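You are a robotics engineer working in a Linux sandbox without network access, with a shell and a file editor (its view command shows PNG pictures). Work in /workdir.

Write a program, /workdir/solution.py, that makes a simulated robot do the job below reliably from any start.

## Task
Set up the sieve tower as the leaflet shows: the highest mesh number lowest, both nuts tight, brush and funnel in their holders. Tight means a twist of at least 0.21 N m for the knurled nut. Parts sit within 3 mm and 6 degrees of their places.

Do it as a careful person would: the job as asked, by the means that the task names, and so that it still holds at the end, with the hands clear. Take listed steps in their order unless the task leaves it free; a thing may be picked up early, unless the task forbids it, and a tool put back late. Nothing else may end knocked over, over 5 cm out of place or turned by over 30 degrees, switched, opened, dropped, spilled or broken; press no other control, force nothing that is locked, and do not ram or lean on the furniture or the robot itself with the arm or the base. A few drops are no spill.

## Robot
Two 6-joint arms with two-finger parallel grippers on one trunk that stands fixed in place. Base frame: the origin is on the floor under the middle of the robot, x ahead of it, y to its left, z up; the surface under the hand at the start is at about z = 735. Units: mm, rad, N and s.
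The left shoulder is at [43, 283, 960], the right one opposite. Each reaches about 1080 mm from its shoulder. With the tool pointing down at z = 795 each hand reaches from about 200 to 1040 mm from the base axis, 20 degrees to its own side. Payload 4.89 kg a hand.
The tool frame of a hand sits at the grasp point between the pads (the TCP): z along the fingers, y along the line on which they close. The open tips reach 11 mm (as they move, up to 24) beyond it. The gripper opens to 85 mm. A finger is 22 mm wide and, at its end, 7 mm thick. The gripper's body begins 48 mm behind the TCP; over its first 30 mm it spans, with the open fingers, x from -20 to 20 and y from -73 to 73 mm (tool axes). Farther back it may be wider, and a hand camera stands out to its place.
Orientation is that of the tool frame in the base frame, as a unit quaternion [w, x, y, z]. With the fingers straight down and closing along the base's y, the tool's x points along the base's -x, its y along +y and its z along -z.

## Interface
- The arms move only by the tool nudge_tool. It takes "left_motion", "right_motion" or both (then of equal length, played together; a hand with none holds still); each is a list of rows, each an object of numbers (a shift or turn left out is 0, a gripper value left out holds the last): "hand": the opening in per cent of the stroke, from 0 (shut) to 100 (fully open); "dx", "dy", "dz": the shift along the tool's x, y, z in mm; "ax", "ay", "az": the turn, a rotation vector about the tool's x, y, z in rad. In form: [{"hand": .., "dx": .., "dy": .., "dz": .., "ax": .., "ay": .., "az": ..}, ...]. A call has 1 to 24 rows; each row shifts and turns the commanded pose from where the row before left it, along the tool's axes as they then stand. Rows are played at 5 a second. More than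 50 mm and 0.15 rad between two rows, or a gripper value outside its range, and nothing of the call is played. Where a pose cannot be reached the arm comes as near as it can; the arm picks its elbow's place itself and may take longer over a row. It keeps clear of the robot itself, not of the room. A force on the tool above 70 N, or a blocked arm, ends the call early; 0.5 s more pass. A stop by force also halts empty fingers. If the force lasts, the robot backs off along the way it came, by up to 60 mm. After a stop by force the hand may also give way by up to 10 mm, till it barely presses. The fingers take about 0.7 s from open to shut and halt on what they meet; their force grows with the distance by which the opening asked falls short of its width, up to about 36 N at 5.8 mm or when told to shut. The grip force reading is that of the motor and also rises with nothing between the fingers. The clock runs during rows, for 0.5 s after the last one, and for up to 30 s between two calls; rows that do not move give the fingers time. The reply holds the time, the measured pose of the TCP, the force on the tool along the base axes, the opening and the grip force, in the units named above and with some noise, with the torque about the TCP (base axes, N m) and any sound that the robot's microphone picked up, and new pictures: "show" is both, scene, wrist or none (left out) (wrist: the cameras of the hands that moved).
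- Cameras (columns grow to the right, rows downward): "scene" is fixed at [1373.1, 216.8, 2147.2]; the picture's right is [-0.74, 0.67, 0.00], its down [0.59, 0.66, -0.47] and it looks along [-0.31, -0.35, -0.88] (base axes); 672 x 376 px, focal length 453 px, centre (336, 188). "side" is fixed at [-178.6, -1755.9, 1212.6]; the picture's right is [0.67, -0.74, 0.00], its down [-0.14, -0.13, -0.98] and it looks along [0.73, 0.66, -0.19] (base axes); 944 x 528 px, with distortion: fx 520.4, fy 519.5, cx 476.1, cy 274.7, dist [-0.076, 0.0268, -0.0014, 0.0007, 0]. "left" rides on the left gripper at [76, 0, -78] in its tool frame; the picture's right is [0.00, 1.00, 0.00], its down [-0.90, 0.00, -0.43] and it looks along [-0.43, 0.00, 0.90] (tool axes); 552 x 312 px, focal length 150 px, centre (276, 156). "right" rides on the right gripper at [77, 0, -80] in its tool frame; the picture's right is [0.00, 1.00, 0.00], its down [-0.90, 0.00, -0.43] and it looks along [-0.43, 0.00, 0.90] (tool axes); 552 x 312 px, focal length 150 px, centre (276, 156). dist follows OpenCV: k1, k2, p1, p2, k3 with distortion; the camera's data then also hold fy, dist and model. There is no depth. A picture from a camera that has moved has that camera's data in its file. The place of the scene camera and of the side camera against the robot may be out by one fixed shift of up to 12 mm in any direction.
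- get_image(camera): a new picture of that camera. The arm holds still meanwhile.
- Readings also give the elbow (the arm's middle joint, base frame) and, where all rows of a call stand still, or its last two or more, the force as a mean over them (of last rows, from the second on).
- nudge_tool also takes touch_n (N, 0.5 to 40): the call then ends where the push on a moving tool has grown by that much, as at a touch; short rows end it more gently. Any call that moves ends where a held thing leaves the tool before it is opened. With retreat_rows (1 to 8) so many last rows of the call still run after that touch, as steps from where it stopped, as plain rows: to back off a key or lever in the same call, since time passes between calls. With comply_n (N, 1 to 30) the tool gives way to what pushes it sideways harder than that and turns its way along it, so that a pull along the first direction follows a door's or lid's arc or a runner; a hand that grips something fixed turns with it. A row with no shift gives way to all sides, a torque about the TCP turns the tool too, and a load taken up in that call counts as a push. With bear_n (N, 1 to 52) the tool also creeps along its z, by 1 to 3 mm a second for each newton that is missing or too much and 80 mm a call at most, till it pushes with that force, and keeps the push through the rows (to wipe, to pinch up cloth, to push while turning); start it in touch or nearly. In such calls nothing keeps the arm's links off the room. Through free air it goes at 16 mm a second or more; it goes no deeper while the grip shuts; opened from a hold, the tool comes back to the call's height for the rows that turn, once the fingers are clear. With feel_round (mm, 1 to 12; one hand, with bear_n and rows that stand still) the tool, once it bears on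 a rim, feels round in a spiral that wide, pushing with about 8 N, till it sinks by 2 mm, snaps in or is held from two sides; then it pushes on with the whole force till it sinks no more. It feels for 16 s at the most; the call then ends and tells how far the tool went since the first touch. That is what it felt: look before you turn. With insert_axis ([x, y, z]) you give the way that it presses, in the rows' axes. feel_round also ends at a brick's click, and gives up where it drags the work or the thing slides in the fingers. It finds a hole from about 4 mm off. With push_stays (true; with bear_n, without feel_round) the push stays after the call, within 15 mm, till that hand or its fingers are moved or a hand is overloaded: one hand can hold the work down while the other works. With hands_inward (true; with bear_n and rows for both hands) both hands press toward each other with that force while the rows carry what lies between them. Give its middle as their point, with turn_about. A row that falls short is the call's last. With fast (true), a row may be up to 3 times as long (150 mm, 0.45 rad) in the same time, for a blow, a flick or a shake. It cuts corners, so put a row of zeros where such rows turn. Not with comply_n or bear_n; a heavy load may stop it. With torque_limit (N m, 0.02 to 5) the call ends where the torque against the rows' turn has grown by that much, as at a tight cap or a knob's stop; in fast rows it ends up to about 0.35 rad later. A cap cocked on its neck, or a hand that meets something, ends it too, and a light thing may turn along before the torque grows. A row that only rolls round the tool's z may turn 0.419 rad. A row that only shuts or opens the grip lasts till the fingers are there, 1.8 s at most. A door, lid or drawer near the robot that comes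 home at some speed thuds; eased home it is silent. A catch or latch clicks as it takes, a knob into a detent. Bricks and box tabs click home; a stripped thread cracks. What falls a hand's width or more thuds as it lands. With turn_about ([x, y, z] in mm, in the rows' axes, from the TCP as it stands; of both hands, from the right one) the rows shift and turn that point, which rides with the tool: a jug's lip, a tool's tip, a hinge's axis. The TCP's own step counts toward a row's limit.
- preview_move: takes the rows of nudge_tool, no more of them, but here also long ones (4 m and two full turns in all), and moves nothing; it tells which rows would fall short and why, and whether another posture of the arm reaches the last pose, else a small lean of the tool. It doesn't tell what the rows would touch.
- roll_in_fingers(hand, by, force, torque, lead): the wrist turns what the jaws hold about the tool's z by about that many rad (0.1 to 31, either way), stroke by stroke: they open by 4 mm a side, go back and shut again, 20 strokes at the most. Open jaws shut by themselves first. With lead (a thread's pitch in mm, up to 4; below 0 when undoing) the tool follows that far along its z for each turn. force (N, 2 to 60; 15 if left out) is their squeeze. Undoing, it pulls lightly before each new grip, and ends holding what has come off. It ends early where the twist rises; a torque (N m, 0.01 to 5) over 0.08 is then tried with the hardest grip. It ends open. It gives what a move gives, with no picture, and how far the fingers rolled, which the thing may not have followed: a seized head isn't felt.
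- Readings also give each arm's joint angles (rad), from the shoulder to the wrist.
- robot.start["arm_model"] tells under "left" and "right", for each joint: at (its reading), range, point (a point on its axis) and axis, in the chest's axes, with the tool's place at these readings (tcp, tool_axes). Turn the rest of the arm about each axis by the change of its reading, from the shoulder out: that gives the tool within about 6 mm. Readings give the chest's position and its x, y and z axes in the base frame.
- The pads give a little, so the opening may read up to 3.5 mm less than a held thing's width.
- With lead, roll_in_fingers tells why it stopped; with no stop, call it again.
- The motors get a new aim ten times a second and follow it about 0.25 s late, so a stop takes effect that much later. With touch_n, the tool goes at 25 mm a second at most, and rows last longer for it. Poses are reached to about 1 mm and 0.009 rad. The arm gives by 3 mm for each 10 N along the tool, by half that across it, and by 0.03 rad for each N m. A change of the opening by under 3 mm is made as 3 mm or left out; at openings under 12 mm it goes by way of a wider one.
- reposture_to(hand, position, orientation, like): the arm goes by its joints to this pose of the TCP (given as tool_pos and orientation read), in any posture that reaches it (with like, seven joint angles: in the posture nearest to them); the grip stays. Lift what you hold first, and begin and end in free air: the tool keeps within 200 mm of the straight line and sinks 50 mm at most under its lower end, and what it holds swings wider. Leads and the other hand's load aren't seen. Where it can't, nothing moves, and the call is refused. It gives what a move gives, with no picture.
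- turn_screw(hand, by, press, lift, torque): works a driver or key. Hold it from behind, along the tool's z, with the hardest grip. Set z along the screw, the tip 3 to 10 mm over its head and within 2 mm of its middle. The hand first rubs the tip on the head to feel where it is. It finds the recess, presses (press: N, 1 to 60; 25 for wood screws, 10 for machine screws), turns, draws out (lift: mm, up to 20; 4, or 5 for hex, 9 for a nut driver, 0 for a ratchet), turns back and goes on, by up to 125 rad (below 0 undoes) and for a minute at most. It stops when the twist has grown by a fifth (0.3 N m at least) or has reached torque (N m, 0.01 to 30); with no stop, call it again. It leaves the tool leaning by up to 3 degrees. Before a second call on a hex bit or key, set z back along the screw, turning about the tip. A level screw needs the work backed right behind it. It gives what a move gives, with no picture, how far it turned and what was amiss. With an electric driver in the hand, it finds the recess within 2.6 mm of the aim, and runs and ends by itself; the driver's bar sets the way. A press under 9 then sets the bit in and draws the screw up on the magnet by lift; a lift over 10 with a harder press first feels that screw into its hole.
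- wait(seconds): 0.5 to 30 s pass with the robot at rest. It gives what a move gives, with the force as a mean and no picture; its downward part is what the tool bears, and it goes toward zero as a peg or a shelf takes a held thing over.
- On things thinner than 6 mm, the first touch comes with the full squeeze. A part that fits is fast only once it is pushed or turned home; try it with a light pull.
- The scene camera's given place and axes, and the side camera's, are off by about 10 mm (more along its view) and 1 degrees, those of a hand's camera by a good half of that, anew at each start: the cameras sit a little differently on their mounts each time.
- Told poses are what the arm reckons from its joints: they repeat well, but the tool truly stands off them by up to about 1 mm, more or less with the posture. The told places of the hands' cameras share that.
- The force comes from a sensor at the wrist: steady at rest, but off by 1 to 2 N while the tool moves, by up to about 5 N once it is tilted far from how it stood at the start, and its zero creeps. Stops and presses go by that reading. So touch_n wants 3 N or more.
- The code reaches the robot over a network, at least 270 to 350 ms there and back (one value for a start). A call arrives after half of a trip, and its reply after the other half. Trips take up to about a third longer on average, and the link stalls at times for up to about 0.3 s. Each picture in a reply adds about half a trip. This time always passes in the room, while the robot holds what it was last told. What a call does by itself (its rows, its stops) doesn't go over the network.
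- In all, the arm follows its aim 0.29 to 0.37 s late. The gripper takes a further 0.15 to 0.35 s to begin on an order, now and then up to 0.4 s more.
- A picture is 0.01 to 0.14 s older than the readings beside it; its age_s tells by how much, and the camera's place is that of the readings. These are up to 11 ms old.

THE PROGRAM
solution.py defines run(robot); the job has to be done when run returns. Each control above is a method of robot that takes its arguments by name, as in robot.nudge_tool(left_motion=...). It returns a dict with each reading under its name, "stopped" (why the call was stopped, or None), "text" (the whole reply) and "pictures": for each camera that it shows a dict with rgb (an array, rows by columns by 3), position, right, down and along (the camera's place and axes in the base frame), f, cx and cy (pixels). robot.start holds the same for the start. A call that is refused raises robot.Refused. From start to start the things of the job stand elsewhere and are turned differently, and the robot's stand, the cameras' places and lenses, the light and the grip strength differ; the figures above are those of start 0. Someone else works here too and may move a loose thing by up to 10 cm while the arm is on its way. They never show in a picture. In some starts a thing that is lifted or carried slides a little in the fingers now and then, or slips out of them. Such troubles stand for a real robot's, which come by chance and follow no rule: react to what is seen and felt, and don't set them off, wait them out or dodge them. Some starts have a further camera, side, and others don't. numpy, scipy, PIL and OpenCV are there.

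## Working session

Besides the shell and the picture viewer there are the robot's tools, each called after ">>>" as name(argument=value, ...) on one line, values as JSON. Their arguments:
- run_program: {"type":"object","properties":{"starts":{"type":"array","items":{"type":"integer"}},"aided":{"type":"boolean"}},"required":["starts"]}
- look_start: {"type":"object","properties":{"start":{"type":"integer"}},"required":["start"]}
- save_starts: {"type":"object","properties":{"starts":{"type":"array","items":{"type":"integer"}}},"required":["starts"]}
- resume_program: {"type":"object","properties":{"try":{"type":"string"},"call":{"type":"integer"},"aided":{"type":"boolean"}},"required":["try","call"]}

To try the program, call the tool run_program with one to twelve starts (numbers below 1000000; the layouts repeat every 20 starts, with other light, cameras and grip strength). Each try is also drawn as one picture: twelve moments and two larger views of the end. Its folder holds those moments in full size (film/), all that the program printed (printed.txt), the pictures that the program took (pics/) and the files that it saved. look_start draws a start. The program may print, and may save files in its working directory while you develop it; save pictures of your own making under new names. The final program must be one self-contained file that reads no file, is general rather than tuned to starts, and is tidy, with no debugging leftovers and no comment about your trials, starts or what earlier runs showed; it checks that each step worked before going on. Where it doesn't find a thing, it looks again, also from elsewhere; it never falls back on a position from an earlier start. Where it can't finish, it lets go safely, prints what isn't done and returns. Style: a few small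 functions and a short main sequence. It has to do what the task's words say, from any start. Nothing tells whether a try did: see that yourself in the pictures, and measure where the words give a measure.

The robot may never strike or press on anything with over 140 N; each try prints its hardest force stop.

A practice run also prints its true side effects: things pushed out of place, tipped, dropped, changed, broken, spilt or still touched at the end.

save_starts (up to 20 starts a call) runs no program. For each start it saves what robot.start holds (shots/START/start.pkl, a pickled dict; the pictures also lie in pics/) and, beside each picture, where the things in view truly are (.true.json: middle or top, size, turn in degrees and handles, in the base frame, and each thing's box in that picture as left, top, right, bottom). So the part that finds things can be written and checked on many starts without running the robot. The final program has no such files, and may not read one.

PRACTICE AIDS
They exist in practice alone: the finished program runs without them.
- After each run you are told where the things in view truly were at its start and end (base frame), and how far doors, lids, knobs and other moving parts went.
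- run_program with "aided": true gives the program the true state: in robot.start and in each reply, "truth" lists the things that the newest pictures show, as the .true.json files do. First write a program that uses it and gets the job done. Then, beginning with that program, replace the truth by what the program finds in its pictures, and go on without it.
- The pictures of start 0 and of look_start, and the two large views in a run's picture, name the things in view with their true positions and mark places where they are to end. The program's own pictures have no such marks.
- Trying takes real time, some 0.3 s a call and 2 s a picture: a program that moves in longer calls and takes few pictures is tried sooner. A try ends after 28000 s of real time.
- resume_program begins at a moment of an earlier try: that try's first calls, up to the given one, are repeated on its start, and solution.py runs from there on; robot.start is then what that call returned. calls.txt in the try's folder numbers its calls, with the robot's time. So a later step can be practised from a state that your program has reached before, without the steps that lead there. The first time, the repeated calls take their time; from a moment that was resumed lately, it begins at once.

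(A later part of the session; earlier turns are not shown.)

>>> run_program(starts=[27,31,33,34,36,37,21,23,38,29,30,35], aided=true)

```text
start 27: the program ran to its end; ended at 2944 s after 1243 calls; force stops 0; side effects: none; picture: runs/018_start27/film.png
truly, at the start (base frame, mm): catch pan middle [296.0, 266.0, 759.0], turned 47.0 degrees; purple sieve middle [426.0, 350.0, 757.0], turned -76.0 degrees; blue sieve middle [327.0, 493.0, 757.0], turned -12.0 degrees; teal sieve middle [520.0, 451.0, 757.0], turned 99.0 degrees; green sieve middle [426.0, 442.0, 757.0], turned -76.0 degrees; yellow sieve middle [301.0, 378.0, 757.0], turned -131.0 degrees; orange sieve middle [522.0, 258.0, 757.0], turned -85.0 degrees; red sieve middle [426.0, 258.0, 757.0], turned -76.0 degrees; sieve lid middle [282.0, 149.0, 758.0], turned -51.0 degrees; clamp bar middle [454.0, -91.0, 752.0], turned 24.0 degrees; rubber buffer middle [419.0, -286.0, 753.0], turned -64.0 degrees; rubber buffer middle [467.0, -248.0, 753.0], turned -54.0 degrees; sieve brush middle [480.0, -207.0, 795.0], turned -90.0 degrees; powder funnel middle [281.0, 60.0, 780.0], turned 123.0 degrees; knurled nut middle [323.0, -271.0, 753.0], turned 24.0 degrees; knurled nut middle [260.0, -208.0, 748.0], turned 96.0 degrees
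truly, at the end (base frame, mm): catch pan middle [476.0, 97.0, 776.0], turned 93.0 degrees; purple sieve middle [476.0, 98.0, 794.0], turned -30.0 degrees; blue sieve middle [476.0, 97.0, 809.0], turned 143.0 degrees; teal sieve middle [476.0, 97.0, 824.0], turned 146.0 degrees; green sieve middle [477.0, 97.0, 838.0], turned -31.0 degrees; yellow sieve middle [476.0, 97.0, 853.0], turned 7.0 degrees; orange sieve middle [477.0, 97.0, 868.0], turned -54.0 degrees; red sieve middle [477.0, 96.0, 883.0], turned -30.0 degrees; sieve lid middle [476.0, 96.0, 900.0], turned 38.0 degrees; clamp bar middle [476.0, 98.0, 918.0], turned 90.0 degrees; rubber buffer middle [476.0, 28.0, 929.0], turned 22.0 degrees; rubber buffer middle [476.0, 167.0, 929.0], turned -10.0 degrees; sieve brush middle [420.0, 164.0, 811.0], turned -89.0 degrees; powder funnel middle [420.0, 32.0, 796.0], turned 122.0 degrees; knurled nut middle [476.0, 28.0, 942.0], turned 11.0 degrees; knurled nut middle [476.0, 168.0, 942.0], turned -15.0 degrees
left nut: no way was found to grasp the left nut
left nut: the left nut did not come tight
left nut: stopped in row 3 (left hand): the held thing left the tool; the commanded pose is now the measured one
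The sieve tower is set up.

start 31: the program ran to its end; ended at 2734 s after 1153 calls; force stops 0; side effects: none; picture: runs/018_start31/film.png
truly, at the start (base frame, mm): catch pan middle [652.0, 118.0, 759.0], turned 143.0 degrees; purple sieve middle [680.0, 434.0, 757.0], turned 78.0 degrees; blue sieve middle [872.0, 300.0, 757.0], turned -110.0 degrees; teal sieve middle [654.0, 306.0, 757.0], turned -152.0 degrees; green sieve middle [774.0, 332.0, 757.0], turned 34.0 degrees; yellow sieve middle [870.0, 435.0, 757.0], turned 44.0 degrees; orange sieve middle [726.0, 219.0, 757.0], turned -10.0 degrees; red sieve middle [671.0, -25.0, 757.0], turned 24.0 degrees; sieve lid middle [680.0, -112.0, 758.0], turned -90.0 degrees; clamp bar middle [717.0, -349.0, 752.0], turned 77.0 degrees; rubber buffer middle [814.0, -314.0, 753.0], turned 63.0 degrees; rubber buffer middle [890.0, -267.0, 753.0], turned 142.0 degrees; sieve brush middle [830.0, -257.0, 795.0], turned -90.0 degrees; powder funnel middle [903.0, -102.0, 780.0], turned -90.0 degrees; knurled nut middle [917.0, -216.0, 753.0], turned 76.0 degrees; knurled nut middle [617.0, -260.0, 749.0], turned -29.0 degrees
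truly, at the end (base frame, mm): catch pan middle [826.0, 49.0, 776.0], turned -171.0 degrees; purple sieve middle [826.0, 49.0, 794.0], turned 79.0 degrees; blue sieve middle [827.0, 49.0, 809.0], turned -63.0 degrees; teal sieve middle [827.0, 50.0, 824.0], turned -105.0 degrees; green sieve middle [827.0, 50.0, 838.0], turned 81.0 degrees; yellow sieve middle [827.0, 50.0, 853.0], turned 47.0 degrees; orange sieve middle [826.0, 50.0, 868.0], turned 30.0 degrees; red sieve middle [826.0, 49.0, 883.0], turned 69.0 degrees; sieve lid middle [826.0, 48.0, 900.0], turned -44.0 degrees; clamp bar middle [827.0, 49.0, 918.0], turned 90.0 degrees; rubber buffer middle [826.0, -21.0, 929.0], turned 123.0 degrees; rubber buffer middle [826.0, 119.0, 929.0], turned -128.0 degrees; sieve brush middle [769.0, 114.0, 811.0], turned -90.0 degrees; powder funnel middle [770.0, -17.0, 796.0], turned -149.0 degrees; knurled nut middle [826.0, -22.0, 942.0], turned 77.0 degrees; knurled nut middle [826.0, 118.0, 942.0], turned 39.0 degrees
left buffer: stopped in row 2 (left hand): the held thing left the tool; the commanded pose is now the measured one
The sieve tower is set up.

start 33: the program ran to its end; ended at 2663 s after 1166 calls; force stops 0; side effects: none; picture: runs/018_start33/film.png
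truly, at the start (base frame, mm): catch pan middle [377.0, 237.0, 759.0], turned -94.0 degrees; purple sieve middle [617.0, 446.0, 757.0], turned 153.0 degrees; blue sieve middle [508.0, 339.0, 757.0], turned -89.0 degrees; teal sieve middle [355.0, 333.0, 757.0], turned 75.0 degrees; green sieve middle [520.0, 481.0, 757.0], turned 31.0 degrees; yellow sieve middle [377.0, 505.0, 755.0], turned -170.0 degrees; orange sieve middle [600.0, 253.0, 757.0], turned 134.0 degrees; red sieve middle [453.0, 264.0, 757.0], turned -177.0 degrees; sieve lid middle [472.0, -55.0, 758.0], turned 167.0 degrees; clamp bar middle [581.0, -195.0, 752.0], turned 89.0 degrees; rubber buffer middle [485.0, -224.0, 753.0], turned 168.0 degrees; rubber buffer middle [313.0, -147.0, 745.0], turned -89.0 degrees; sieve brush middle [530.0, -207.0, 795.0], turned -90.0 degrees; powder funnel middle [603.0, -52.0, 780.0], turned -90.0 degrees; knurled nut middle [454.0, -297.0, 753.0], turned -118.0 degrees; knurled nut middle [328.0, -272.0, 753.0], turned 140.0 degrees
truly, at the end (base frame, mm): catch pan middle [526.0, 98.0, 776.0], turned -49.0 degrees; purple sieve middle [526.0, 98.0, 794.0], turned -161.0 degrees; blue sieve middle [526.0, 98.0, 809.0], turned -43.0 degrees; teal sieve middle [526.0, 98.0, 824.0], turned 121.0 degrees; green sieve middle [526.0, 98.0, 838.0], turned 75.0 degrees; yellow sieve middle [525.0, 97.0, 853.0], turned -30.0 degrees; orange sieve middle [526.0, 98.0, 868.0], turned 179.0 degrees; red sieve middle [526.0, 97.0, 883.0], turned -131.0 degrees; sieve lid middle [526.0, 97.0, 900.0], turned -147.0 degrees; clamp bar middle [526.0, 97.0, 918.0], turned -90.0 degrees; rubber buffer middle [526.0, 27.0, 929.0], turned -112.0 degrees; rubber buffer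 middle [525.0, 167.0, 929.0], turned -68.0 degrees; sieve brush middle [470.0, 164.0, 811.0], turned -83.0 degrees; powder funnel middle [469.0, 31.0, 796.0], turned -142.0 degrees; knurled nut middle [525.0, 168.0, 942.0], turned -121.0 degrees; knurled nut middle [526.0, 28.0, 942.0], turned 173.0 degrees
sieve 100: something is in the way
The sieve tower is set up.

start 34: the program ran to its end; ended at 2545 s after 1106 calls; force stops 0; side effects: none; picture: runs/018_start34/film.png
truly, at the start (base frame, mm): catch pan middle [466.0, 199.0, 759.0], turned 2.0 degrees; purple sieve middle [476.0, 300.0, 757.0], turned -76.0 degrees; blue sieve middle [585.0, 386.0, 757.0], turned -61.0 degrees; teal sieve middle [380.0, 300.0, 757.0], turned -85.0 degrees; green sieve middle [572.0, 292.0, 757.0], turned 154.0 degrees; yellow sieve middle [348.0, 440.0, 757.0], turned -175.0 degrees; orange sieve middle [572.0, 208.0, 757.0], turned -85.0 degrees; red sieve middle [366.0, 91.0, 757.0], turned 158.0 degrees; sieve lid middle [310.0, -39.0, 754.0], turned 101.0 degrees; clamp bar middle [431.0, -150.0, 752.0], turned 3.0 degrees; rubber buffer middle [628.0, -283.0, 753.0], turned -10.0 degrees; rubber buffer middle [411.0, -316.0, 753.0], turned 114.0 degrees; sieve brush middle [530.0, -257.0, 795.0], turned -90.0 degrees; powder funnel middle [563.0, -107.0, 780.0], turned -114.0 degrees; knurled nut middle [613.0, -193.0, 753.0], turned -102.0 degrees; knurled nut middle [316.0, -161.0, 748.0], turned -111.0 degrees
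truly, at the end (base frame, mm): catch pan middle [526.0, 48.0, 776.0], turned 78.0 degrees; purple sieve middle [526.0, 47.0, 794.0], turned -30.0 degrees; blue sieve middle [526.0, 46.0, 809.0], turned -104.0 degrees; teal sieve middle [527.0, 47.0, 824.0], turned -38.0 degrees; green sieve middle [527.0, 46.0, 838.0], turned -159.0 degrees; yellow sieve middle [526.0, 46.0, 853.0], turned -129.0 degrees; orange sieve middle [526.0, 47.0, 868.0], turned -39.0 degrees; red sieve middle [526.0, 47.0, 883.0], turned -157.0 degrees; sieve lid middle [526.0, 48.0, 900.0], turned 143.0 degrees; clamp bar middle [526.0, 49.0, 918.0], turned 90.0 degrees; rubber buffer middle [527.0, 118.0, 929.0], turned 164.0 degrees; rubber buffer middle [526.0, -23.0, 929.0], turned -113.0 degrees; sieve brush middle [470.0, 114.0, 811.0], turned -90.0 degrees; powder funnel middle [469.0, -19.0, 796.0], turned -158.0 degrees; knurled nut middle [526.0, -22.0, 942.0], turned -94.0 degrees; knurled nut middle [526.0, 118.0, 942.0], turned -53.0 degrees
right buffer: stopped in row 2 (right hand): the held thing left the tool; the commanded pose is now the measured one
right buffer: the right buffer is not seen between the fingers
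left nut: stopped in row 2 (left hand): the held thing left the tool; the commanded pose is now the measured one
The sieve tower is set up.

start 36: the program ran to its end; ended at 2649 s after 1126 calls; force stops 0; side effects: none; picture: runs/018_start36/film.png
truly, at the start (base frame, mm): catch pan middle [367.0, 189.0, 759.0], turned -36.0 degrees; purple sieve middle [476.0, 300.0, 757.0], turned -76.0 degrees; blue sieve middle [627.0, 315.0, 757.0], turned 109.0 degrees; teal sieve middle [380.0, 300.0, 757.0], turned -85.0 degrees; green sieve middle [486.0, 421.0, 757.0], turned 19.0 degrees; yellow sieve middle [393.0, 440.0, 757.0], turned -174.0 degrees; orange sieve middle [572.0, 208.0, 757.0], turned -85.0 degrees; red sieve middle [476.0, 208.0, 757.0], turned -76.0 degrees; sieve lid middle [317.0, 1.0, 756.0], turned 48.0 degrees; clamp bar middle [306.0, -187.0, 740.0], turned -92.0 degrees; rubber buffer middle [426.0, -347.0, 753.0], turned 33.0 degrees; rubber buffer middle [362.0, -279.0, 753.0], turned 43.0 degrees; sieve brush middle [530.0, -257.0, 795.0], turned -90.0 degrees; powder funnel middle [495.0, -113.0, 780.0], turned -152.0 degrees; knurled nut middle [343.0, -328.0, 753.0], turned -104.0 degrees; knurled nut middle [403.0, -121.0, 753.0], turned -175.0 degrees
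truly, at the end (base frame, mm): catch pan middle [525.0, 48.0, 776.0], turned -80.0 degrees; purple sieve middle [526.0, 49.0, 794.0], turned -44.0 degrees; blue sieve middle [526.0, 49.0, 809.0], turned 154.0 degrees; teal sieve middle [526.0, 49.0, 824.0], turned -38.0 degrees; green sieve middle [526.0, 49.0, 838.0], turned 64.0 degrees; yellow sieve middle [526.0, 48.0, 853.0], turned -128.0 degrees; orange sieve middle [526.0, 48.0, 868.0], turned -39.0 degrees; red sieve middle [526.0, 47.0, 883.0], turned -31.0 degrees; sieve lid middle [525.0, 47.0, 900.0], turned 87.0 degrees; clamp bar middle [527.0, 48.0, 918.0], turned -90.0 degrees; rubber buffer middle [526.0, 118.0, 929.0], turned 122.0 degrees; rubber buffer middle [526.0, -22.0, 929.0], turned 132.0 degrees; sieve brush middle [470.0, 114.0, 811.0], turned -89.0 degrees; powder funnel middle [470.0, -19.0, 796.0], turned -152.0 degrees; knurled nut middle [526.0, 118.0, 942.0], turned -34.0 degrees; knurled nut middle [526.0, -22.0, 942.0], turned 177.0 degrees
The sieve tower is set up.

start 37: the program ran to its end; ended at 2412 s after 1062 calls; force stops 0; side effects: none; picture: runs/018_start37/film.png
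truly, at the start (base frame, mm): catch pan middle [394.0, -22.0, 759.0], turned 1.0 degrees; purple sieve middle [465.0, 274.0, 757.0], turned -34.0 degrees; blue sieve middle [619.0, 337.0, 757.0], turned -70.0 degrees; teal sieve middle [380.0, 300.0, 757.0], turned -85.0 degrees; green sieve middle [451.0, 392.0, 757.0], turned 1.0 degrees; yellow sieve middle [339.0, 435.0, 757.0], turned -127.0 degrees; orange sieve middle [572.0, 208.0, 757.0], turned -85.0 degrees; red sieve middle [403.0, 56.0, 757.0], turned -1.0 degrees; sieve lid middle [380.0, -112.0, 758.0], turned -90.0 degrees; clamp bar middle [475.0, -173.0, 752.0], turned 103.0 degrees; rubber buffer middle [382.0, -342.0, 753.0], turned 66.0 degrees; rubber buffer middle [312.0, -173.0, 745.0], turned 90.0 degrees; sieve brush middle [530.0, -257.0, 795.0], turned -90.0 degrees; powder funnel middle [603.0, -102.0, 780.0], turned -90.0 degrees; knurled nut middle [577.0, -251.0, 753.0], turned -168.0 degrees; knurled nut middle [420.0, -299.0, 753.0], turned -99.0 degrees
truly, at the end (base frame, mm): catch pan middle [526.0, 48.0, 776.0], turned 1.0 degrees; purple sieve middle [526.0, 47.0, 794.0], turned 11.0 degrees; blue sieve middle [526.0, 47.0, 809.0], turned -115.0 degrees; teal sieve middle [526.0, 48.0, 824.0], turned -38.0 degrees; green sieve middle [526.0, 48.0, 838.0], turned 48.0 degrees; yellow sieve middle [526.0, 48.0, 853.0], turned -82.0 degrees; orange sieve middle [526.0, 48.0, 868.0], turned -55.0 degrees; red sieve middle [526.0, 48.0, 883.0], turned 45.0 degrees; sieve lid middle [527.0, 49.0, 900.0], turned -45.0 degrees; clamp bar middle [526.0, 47.0, 918.0], turned -90.0 degrees; rubber buffer middle [526.0, -23.0, 929.0], turned 157.0 degrees; rubber buffer middle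 [526.0, 117.0, 929.0], turned 22.0 degrees; sieve brush middle [470.0, 114.0, 811.0], turned -89.0 degrees; powder funnel middle [470.0, -18.0, 796.0], turned -149.0 degrees; knurled nut middle [526.0, 118.0, 942.0], turned -124.0 degrees; knurled nut middle [526.0, -22.0, 942.0], turned -111.0 degrees
left buffer: no way was found to grasp the left buffer
The sieve tower is set up.

start 21: the program ran to its end; ended at 2603 s after 1080 calls; force stops 0; side effects: none; picture: runs/018_start21/film.png
truly, at the start (base frame, mm): catch pan middle [552.0, 169.0, 759.0], turned 165.0 degrees; purple sieve middle [774.0, 424.0, 757.0], turned -146.0 degrees; blue sieve middle [844.0, 318.0, 757.0], turned 17.0 degrees; teal sieve middle [547.0, 313.0, 757.0], turned -149.0 degrees; green sieve middle [660.0, 413.0, 757.0], turned 28.0 degrees; yellow sieve middle [515.0, 410.0, 754.0], turned 153.0 degrees; orange sieve middle [772.0, 208.0, 757.0], turned -85.0 degrees; red sieve middle [676.0, 208.0, 757.0], turned -76.0 degrees; sieve lid middle [526.0, 62.0, 758.0], turned -53.0 degrees; clamp bar middle [662.0, -332.0, 752.0], turned -93.0 degrees; rubber buffer middle [606.0, -381.0, 741.0], turned -107.0 degrees; rubber buffer middle [772.0, -246.0, 753.0], turned 18.0 degrees; sieve brush middle [730.0, -257.0, 795.0], turned -90.0 degrees; powder funnel middle [803.0, -102.0, 780.0], turned -90.0 degrees; knurled nut middle [718.0, -330.0, 753.0], turned -123.0 degrees; knurled nut middle [592.0, -260.0, 753.0], turned -25.0 degrees
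truly, at the end (base frame, mm): catch pan middle [726.0, 48.0, 776.0], turned 120.0 degrees; purple sieve middle [726.0, 48.0, 794.0], turned -129.0 degrees; blue sieve middle [727.0, 48.0, 809.0], turned 63.0 degrees; teal sieve middle [727.0, 48.0, 824.0], turned -102.0 degrees; green sieve middle [727.0, 48.0, 838.0], turned 74.0 degrees; yellow sieve middle [726.0, 48.0, 853.0], turned -161.0 degrees; orange sieve middle [726.0, 48.0, 868.0], turned -39.0 degrees; red sieve middle [727.0, 48.0, 883.0], turned -30.0 degrees; sieve lid middle [727.0, 48.0, 900.0], turned -7.0 degrees; clamp bar middle [727.0, 48.0, 918.0], turned -90.0 degrees; rubber buffer middle [726.0, -23.0, 929.0], turned 22.0 degrees; rubber buffer middle [726.0, 118.0, 929.0], turned 158.0 degrees; sieve brush middle [670.0, 114.0, 811.0], turned -89.0 degrees; powder funnel middle [670.0, -17.0, 796.0], turned -147.0 degrees; knurled nut middle [726.0, 118.0, 942.0], turned -171.0 degrees; knurled nut middle [726.0, -22.0, 942.0], turned -36.0 degrees
right buffer: something is in the way
left buffer: something is in the way
The sieve tower is set up.

start 23: the program ran to its end; ended at 2334 s after 1044 calls; force stops 0; side effects: none; picture: runs/018_start23/film.png
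truly, at the start (base frame, mm): catch pan middle [437.0, 276.0, 759.0], turned 101.0 degrees; purple sieve middle [601.0, 400.0, 757.0], turned -96.0 degrees; blue sieve middle [365.0, 499.0, 754.0], turned 37.0 degrees; teal sieve middle [397.0, 376.0, 757.0], turned -72.0 degrees; green sieve middle [567.0, 533.0, 757.0], turned 120.0 degrees; yellow sieve middle [471.0, 490.0, 757.0], turned 126.0 degrees; orange sieve middle [653.0, 300.0, 757.0], turned 154.0 degrees; red sieve middle [526.0, 308.0, 757.0], turned -76.0 degrees; sieve lid middle [385.0, 76.0, 758.0], turned -118.0 degrees; clamp bar middle [517.0, -54.0, 752.0], turned -103.0 degrees; rubber buffer middle [427.0, -202.0, 753.0], turned 117.0 degrees; rubber buffer middle [563.0, -226.0, 753.0], turned -104.0 degrees; sieve brush middle [580.0, -157.0, 795.0], turned -90.0 degrees; powder funnel middle [633.0, -4.0, 780.0], turned -124.0 degrees; knurled nut middle [402.0, -28.0, 753.0], turned -12.0 degrees; knurled nut middle [450.0, -105.0, 753.0], turned -40.0 degrees
truly, at the end (base frame, mm): catch pan middle [576.0, 148.0, 776.0], turned -16.0 degrees; purple sieve middle [576.0, 148.0, 794.0], turned -52.0 degrees; blue sieve middle [576.0, 148.0, 809.0], turned -26.0 degrees; teal sieve middle [576.0, 149.0, 824.0], turned -27.0 degrees; green sieve middle [576.0, 149.0, 838.0], turned 166.0 degrees; yellow sieve middle [576.0, 148.0, 853.0], turned 172.0 degrees; orange sieve middle [576.0, 147.0, 868.0], turned -159.0 degrees; red sieve middle [575.0, 147.0, 883.0], turned -31.0 degrees; sieve lid middle [575.0, 148.0, 900.0], turned -73.0 degrees; clamp bar middle [576.0, 148.0, 918.0], turned -90.0 degrees; rubber buffer middle [576.0, 78.0, 929.0], turned -158.0 degrees;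 rubber buffer middle [576.0, 217.0, 929.0], turned -45.0 degrees; sieve brush middle [519.0, 214.0, 811.0], turned -91.0 degrees; powder funnel middle [520.0, 81.0, 796.0], turned -169.0 degrees; knurled nut middle [576.0, 218.0, 942.0], turned -34.0 degrees; knurled nut middle [576.0, 78.0, 942.0], turned -50.0 degrees
The sieve tower is set up.

start 38: the program ran to its end; ended at 3522 s after 1765 calls; force stops 0; side effects: none; picture: runs/018_start38/film.png
truly, at the start (base frame, mm): catch pan middle [447.0, 18.0, 759.0], turned -174.0 degrees; purple sieve middle [527.0, 412.0, 757.0], turned 91.0 degrees; blue sieve middle [698.0, 502.0, 757.0], turned 143.0 degrees; teal sieve middle [437.0, 413.0, 757.0], turned -117.0 degrees; green sieve middle [701.0, 400.0, 757.0], turned -113.0 degrees; yellow sieve middle [456.0, 520.0, 757.0], turned -127.0 degrees; orange sieve middle [672.0, 308.0, 757.0], turned -85.0 degrees; red sieve middle [446.0, 276.0, 757.0], turned -104.0 degrees; sieve lid middle [416.0, 123.0, 756.0], turned -118.0 degrees; clamp bar middle [560.0, -102.0, 752.0], turned -86.0 degrees; rubber buffer middle [459.0, -189.0, 753.0], turned 149.0 degrees; rubber buffer middle [710.0, -78.0, 753.0], turned 175.0 degrees; sieve brush middle [630.0, -157.0, 795.0], turned -90.0 degrees; powder funnel middle [703.0, -2.0, 780.0], turned -90.0 degrees; knurled nut middle [607.0, -72.0, 753.0], turned -9.0 degrees; knurled nut middle [666.0, -227.0, 753.0], turned 35.0 degrees
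truly, at the end (base frame, mm): catch pan middle [447.0, 18.0, 759.0], turned -174.0 degrees; purple sieve middle [627.0, 149.0, 789.0], turned 52.0 degrees; blue sieve middle [627.0, 148.0, 804.0], turned 83.0 degrees; teal sieve middle [627.0, 148.0, 819.0], turned 115.0 degrees; green sieve middle [627.0, 148.0, 834.0], turned -65.0 degrees; yellow sieve middle [627.0, 149.0, 849.0], turned 9.0 degrees; orange sieve middle [627.0, 149.0, 864.0], turned -54.0 degrees; red sieve middle [626.0, 148.0, 774.0], turned 0.0 degrees; sieve lid middle [415.0, 123.0, 755.0], turned -118.0 degrees; clamp bar middle [560.0, -102.0, 752.0], turned -86.0 degrees; rubber buffer middle [459.0, -189.0, 753.0], turned 149.0 degrees; rubber buffer middle [710.0, -78.0, 753.0], turned 175.0 degrees; sieve brush middle [630.0, -157.0, 795.0], turned -90.0 degrees; powder funnel middle [703.0, -2.0, 780.0], turned -90.0 degrees; knurled nut middle [607.0, -72.0, 753.0], turned -9.0 degrees; knurled nut middle [666.0, -227.0, 753.0], turned 35.0 degrees
catch pan: the catch pan is not seen between the fingers
catch pan: the catch pan is not seen between the fingers
catch pan: the catch pan is not seen between the fingers
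catch pan: the catch pan is not seen between the fingers
Stopped: the sieve 40 was not found
Not done: sieve 40, lid, clamp bar, right buffer, left buffer, right nut, left nut, funnel, brush

start 29: the program ran to its end; ended at 2747 s after 1242 calls; force stops 0; side effects: none; picture: runs/018_start29/film.png
truly, at the start (base frame, mm): catch pan middle [450.0, 175.0, 759.0], turned 18.0 degrees; purple sieve middle [576.0, 300.0, 757.0], turned -76.0 degrees; blue sieve middle [696.0, 292.0, 757.0], turned 80.0 degrees; teal sieve middle [684.0, 382.0, 757.0], turned -148.0 degrees; green sieve middle [574.0, 433.0, 757.0], turned 99.0 degrees; yellow sieve middle [486.0, 428.0, 757.0], turned 164.0 degrees; orange sieve middle [492.0, 3.0, 757.0], turned -105.0 degrees; red sieve middle [576.0, 208.0, 757.0], turned -76.0 degrees; sieve lid middle [449.0, -98.0, 758.0], turned -144.0 degrees; clamp bar middle [708.0, -305.0, 752.0], turned -77.0 degrees; rubber buffer middle [615.0, -324.0, 753.0], turned 104.0 degrees; rubber buffer middle [520.0, -250.0, 753.0], turned 4.0 degrees; sieve brush middle [630.0, -257.0, 795.0], turned -90.0 degrees; powder funnel middle [554.0, -102.0, 780.0], turned -96.0 degrees; knurled nut middle [435.0, -211.0, 753.0], turned 14.0 degrees; knurled nut middle [667.0, -158.0, 753.0], turned -27.0 degrees
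truly, at the end (base frame, mm): catch pan middle [626.0, 47.0, 776.0], turned 64.0 degrees; purple sieve middle [627.0, 47.0, 794.0], turned -30.0 degrees; blue sieve middle [627.0, 47.0, 809.0], turned 95.0 degrees; teal sieve middle [627.0, 47.0, 824.0], turned -101.0 degrees; green sieve middle [627.0, 48.0, 838.0], turned 114.0 degrees; yellow sieve middle [626.0, 48.0, 853.0], turned -117.0 degrees; orange sieve middle [626.0, 48.0, 868.0], turned -60.0 degrees; red sieve middle [625.0, 49.0, 883.0], turned -32.0 degrees; sieve lid middle [625.0, 49.0, 900.0], turned -101.0 degrees; clamp bar middle [626.0, 48.0, 918.0], turned 90.0 degrees; rubber buffer middle [626.0, -23.0, 929.0], turned 157.0 degrees; rubber buffer middle [626.0, 117.0, 929.0], turned 100.0 degrees; sieve brush middle [571.0, 114.0, 811.0], turned -90.0 degrees; powder funnel middle [569.0, -18.0, 796.0], turned -96.0 degrees; knurled nut middle [626.0, -22.0, 942.0], turned 56.0 degrees; knurled nut middle [626.0, 118.0, 942.0], turned -31.0 degrees
sieve 200: stopped in row 4 (left hand): the held thing left the tool; the commanded pose is now the measured one
sieve 80: stopped in row 7 (left hand): the held thing left the tool; the commanded pose is now the measured one
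left nut: stopped in row 4 (right hand): the held thing left the tool; the commanded pose is now the measured one
left nut: stopped in row 3 (right hand): the held thing left the tool; the commanded pose is now the measured one
The sieve tower is set up.

start 30: the program ran to its end; ended at 2362 s after 1051 calls; force stops 0; side effects: none; picture: runs/018_start30/film.png
truly, at the start (base frame, mm): catch pan middle [436.0, 184.0, 759.0], turned -55.0 degrees; purple sieve middle [526.0, 300.0, 757.0], turned -76.0 degrees; blue sieve middle [680.0, 312.0, 757.0], turned -134.0 degrees; teal sieve middle [430.0, 300.0, 757.0], turned -85.0 degrees; green sieve middle [608.0, 403.0, 757.0], turned -96.0 degrees; yellow sieve middle [378.0, 455.0, 755.0], turned -176.0 degrees; orange sieve middle [622.0, 208.0, 757.0], turned -85.0 degrees; red sieve middle [437.0, 38.0, 757.0], turned -94.0 degrees; sieve lid middle [389.0, -85.0, 758.0], turned -131.0 degrees; clamp bar middle [510.0, -202.0, 752.0], turned -86.0 degrees; rubber buffer middle [407.0, -191.0, 753.0], turned -15.0 degrees; rubber buffer middle [618.0, -238.0, 753.0], turned -58.0 degrees; sieve brush middle [580.0, -257.0, 795.0], turned -90.0 degrees; powder funnel middle [653.0, -102.0, 780.0], turned -90.0 degrees; knurled nut middle [614.0, -313.0, 753.0], turned 130.0 degrees; knurled nut middle [667.0, -237.0, 753.0], turned -176.0 degrees
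truly, at the end (base frame, mm): catch pan middle [576.0, 48.0, 776.0], turned -99.0 degrees; purple sieve middle [576.0, 49.0, 794.0], turned -119.0 degrees; blue sieve middle [576.0, 49.0, 809.0], turned -89.0 degrees; teal sieve middle [576.0, 49.0, 824.0], turned -40.0 degrees; green sieve middle [576.0, 49.0, 838.0], turned -51.0 degrees; yellow sieve middle [576.0, 49.0, 853.0], turned 140.0 degrees; orange sieve middle [576.0, 49.0, 868.0], turned -55.0 degrees; red sieve middle [575.0, 48.0, 883.0], turned -49.0 degrees; sieve lid middle [575.0, 48.0, 900.0], turned -86.0 degrees; clamp bar middle [576.0, 48.0, 918.0], turned 90.0 degrees; rubber buffer middle [575.0, -22.0, 929.0], turned 69.0 degrees; rubber buffer middle [576.0, 118.0, 929.0], turned 91.0 degrees; sieve brush middle [519.0, 114.0, 811.0], turned -94.0 degrees; powder funnel middle [520.0, -17.0, 796.0], turned -149.0 degrees; knurled nut middle [576.0, 118.0, 942.0], turned 133.0 degrees; knurled nut middle [576.0, -22.0, 942.0], turned -159.0 degrees
left buffer: something is in the way
The sieve tower is set up.

start 35: the program ran to its end; ended at 2480 s after 1098 calls; force stops 0; side effects: none; picture: runs/018_start35/film.png
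truly, at the start (base frame, mm): catch pan middle [348.0, 37.0, 759.0], turned 125.0 degrees; purple sieve middle [476.0, 300.0, 757.0], turned -76.0 degrees; blue sieve middle [575.0, 367.0, 757.0], turned -172.0 degrees; teal sieve middle [375.0, 269.0, 757.0], turned -54.0 degrees; green sieve middle [402.0, 386.0, 757.0], turned -71.0 degrees; yellow sieve middle [317.0, 389.0, 754.0], turned -87.0 degrees; orange sieve middle [572.0, 208.0, 757.0], turned -85.0 degrees; red sieve middle [476.0, 208.0, 757.0], turned -76.0 degrees; sieve lid middle [342.0, -107.0, 758.0], turned 55.0 degrees; clamp bar middle [460.0, -202.0, 752.0], turned -86.0 degrees; rubber buffer middle [508.0, -154.0, 753.0], turned -58.0 degrees; rubber buffer middle [561.0, -323.0, 753.0], turned -150.0 degrees; sieve brush middle [530.0, -257.0, 795.0], turned -90.0 degrees; powder funnel middle [603.0, -102.0, 780.0], turned -90.0 degrees; knurled nut middle [603.0, -172.0, 753.0], turned 81.0 degrees; knurled nut middle [615.0, -276.0, 753.0], turned -141.0 degrees
truly, at the end (base frame, mm): catch pan middle [526.0, 49.0, 776.0], turned 67.0 degrees; purple sieve middle [526.0, 49.0, 794.0], turned -120.0 degrees; blue sieve middle [526.0, 49.0, 809.0], turned 146.0 degrees; teal sieve middle [526.0, 49.0, 824.0], turned -7.0 degrees; green sieve middle [527.0, 49.0, 838.0], turned -25.0 degrees; yellow sieve middle [526.0, 49.0, 853.0], turned -117.0 degrees; orange sieve middle [526.0, 49.0, 868.0], turned -54.0 degrees; red sieve middle [526.0, 49.0, 883.0], turned -30.0 degrees; sieve lid middle [527.0, 49.0, 900.0], turned 101.0 degrees; clamp bar middle [527.0, 49.0, 918.0], turned 90.0 degrees; rubber buffer middle [526.0, -22.0, 929.0], turned 30.0 degrees; rubber buffer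 middle [526.0, 119.0, 929.0], turned -21.0 degrees; sieve brush middle [469.0, 115.0, 811.0], turned -90.0 degrees; powder funnel middle [470.0, -18.0, 796.0], turned -149.0 degrees; knurled nut middle [526.0, -22.0, 942.0], turned 0.0 degrees; knurled nut middle [526.0, 118.0, 942.0], turned -125.0 degrees
left nut: stopped in row 3 (right hand): the held thing left the tool; the commanded pose is now the measured one
The sieve tower is set up.
```

```bash
cd /workdir; cp -r src src_018
sed -n '1,45p' runs/018_start38/dbg.txt | tr -s ' ' | sed 's/; the commanded pose is now the measured one//; s/<run_path>.Trouble//' | cut -c1-170; grep -h "RECHECK\|^END" runs/018*/dbg.txt | cut -c1-110
```

```text
 fit_stand 0.84 [627.1 148.2 0. ] [ 0. 5.4 5.3 -1. 1.5 0.6]
 fit_stand 0.84 [627.1 148.1 0.4] [ 0.2 5. 4.9 -1.2 1.5 0.6]
cal left [627.1 148.1 0.4] yaw 0.0003 [ 0.2 5. 4.9 -1.2 1.5 0.6] [97.7 92.3 98.1]
 fit_stand 0.84 [626.2 147.8 0. ] [ 7.7 4.9 -4.1 -0.4 -0.8 -0.5]
 fit_stand 0.85 [626.2 147.8 -0.1] [ 7.7 4.4 -4.3 -0.5 -0.8 -0.5]
cal right [626.2 147.8 -0.1] yaw -0.0012 [ 7.7 4.4 -4.3 -0.5 -0.8 -0.5] [105.6 103.7 109.2]
 survey 80
 search sieve 325 [-99.6 264.2 757. ] tilt 0 0.88
 search sieve 200 [ 73. 355.8 757. ] tilt 0 0.83
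 search sieve 150 [-188.6 264.7 757. ] tilt 0 0.78
 search sieve 100 [ 76.1 252.7 757. ] tilt 0 0.82
 search sieve 80 [-170.4 372.5 757. ] tilt 0 0.86
 search sieve 60 [ 47.7 160.9 757. ] tilt 0 0.81
 search sieve 40 [-180.7 127.1 757. ] tilt 0 0.83
 search catch pan [-207.3 -24.3 747.5] tilt 0 0.55
 search lid [-179.7 -128.8 758.5] tilt 0 0.50
 search clamp bar [ -65.7 -250. 752. ] tilt 0 0.93
 search right buffer [-166.9 -336.8 753. ] tilt 0 0.77
 search left buffer [ 84.5 -225.6 753. ] tilt 0 0.73
 search right nut [ -18.5 -219.7 753.5] tilt 0 0.85
 search left nut [ 40.6 -375.4 753.5] tilt 0 0.75
 search funnel [ 77.4 -151.6 780. ] tilt 0 0.50
 search brush [ 4.1 -304.7 794.7] tilt 0 0.57
== catch pan call 102 clock 170 real 334
 MISS [27, 28] [-210.6 -24.4 757.3] tilt 25 like 0.36 err [-30.6 105.6 -1.3] truetilt 0
 survey 110
 search catch pan [ -2.7 -0.3 775.5] tilt 0 0.69
 located [37, 38] right [ -3. -2.4 783.5] tilt 0 like 0.47 ex 0.39 err [176.2 127.4 24.4] truetilt 0 
 plan right to [ 0. 0. 763.5] angles [ 0.3 -0.2 -59.8]
 TROUBLE 156 : the catch pan is not seen between the fingers [ -3.4 -2.3 800.2] w 75.1
 located [40, 41] right [ -4.2 -3.4 781.9] tilt 3 like 0.45 ex 0.39 err [175. 126.4 22.8] truetilt 0 
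 plan left to [-140. 0. 747.] angles [ -5.5 -8.9 -45.2]
 TROUBLE 185 : the catch pan is not seen between the fingers [ -5.9 -2.3 800.8] w 75.1
 MISS [43, 44] [ -1.9 -2.8 775.5] tilt 0 like 0.30 err [178.1 127.3 16.9] truetilt 0
 survey 195
 search catch pan [-207.4 -24.3 747.5] tilt 0 0.53
 MISS [53, 54] [-212.1 -25.5 760.1] tilt 25 like 0.31 err [-32.9 104.5 1. ] truetilt 0
 MISS [55, 56] [ -1.6 -2.1 775.5] tilt 0 like 0.33 err [177.7 127.7 16.4] truetilt 0
 survey 238
 search catch pan [-179.4 151.5 759.5] tilt 0 0.18
 located [65, 66] left [-185. 135. 759.5] tilt 0 like 0.43 ex 0.25 err [ -4.9 265.1 0.9] truetilt 0 
 plan left to [ 0. 0. 763.5] angles [ -0. -0. -59.9]
 picked 67 w 57.1 shift [0.9 0.1 0. ] err [ -4.1 265.1 0.9] truetilt 0
 hold 68 w 57.1 change [0. 0. 0. 0. 0. 0.] err [180. 130.5 38.3] truetilt 0 angles [ 0. 0.3 45. ]
 STOP 303 stopped in row 2 (left hand): it sank and bears again, or is held from two sides
  RECHECK right nut [0.06, 0.08, 0.05, 0.0, -0.08, -0.04, -0.11, -0.15]
  RECHECK left nut [0.08, 0.06, 0.01, -0.01, -0.05, -0.03, -0.24, -0.16]
END calls 1080 clock 2603 real 3682 pics 139 undone []
  RECHECK right nut [0.3]
  RECHECK left nut [-0.05, -0.1, -0.07, -0.11, -0.11, -0.18, -0.15, -0.21]
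END calls 1044 clock 2333 real 3324 pics 134 undone []
  RECHECK right nut [0.07, 0.05, 0.06, -0.03, 0.02, -0.11, -0.06, -0.03]
  RECHECK left nut [0.21, 0.28]
END calls 1243 clock 2944 real 4211 pics 163 undone []
  RECHECK right nut [0.03, -0.05, -0.02, -0.05, -0.09, -0.12, -0.17, -0.05]
  RECHECK left nut [0.04, -0.01, -0.02, -0.12, -0.15, -0.06, 0.07, 0.23]
END calls 1242 clock 2747 real 3945 pics 162 undone []
  RECHECK right nut [0.22, 0.33]
  RECHECK left nut [0.24, 0.18, 0.12, 0.18, 0.05, 0.14, 0.08, 0.12]
END calls 1051 clock 2362 real 3308 pics 134 undone []
  RECHECK right nut [0.45]
  RECHECK left nut [0.28]
END calls 1153 clock 2733 real 3567 pics 155 undone []
  RECHECK right nut [0.28]
  RECHECK left nut [-0.1, -0.07, -0.07, -0.13, -0.15, -0.1, 0.09, 0.17]
END calls 1166 clock 2663 real 3681 pics 151 undone []
  RECHECK right nut [0.33]
  RECHECK left nut [0.34]
END calls 1106 clock 2545 real 3566 pics 152 undone []
  RECHECK right nut [0.24, 0.2, 0.24, 0.28]
  RECHECK left nut [0.06, 0.02, -0.01, -0.12, -0.02, -0.04, -0.16, -0.19]
END calls 1098 clock 2479 real 3352 pics 153 undone []
  RECHECK right nut [0.15, 0.19, 0.18, 0.14, 0.13, 0.15, 0.13, 0.11]
  RECHECK left nut [-0.05, -0.02, -0.03, -0.06, -0.04, -0.07, -0.12, 0.03]
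END calls 1126 clock 2649 real 3695 pics 150 undone []
  RECHECK right nut [0.38]
  RECHECK left nut [0.1, 0.03, 0.0, 0.03, 0.0, -0.11, -0.06, 0.0]
END calls 1062 clock 2412 real 3578 pics 135 undone []
END calls 1765 clock 3522 real 3238 pics 261 undone ['sieve 40', 'lid', 'clamp bar', 'right buffer', 'left buf
```

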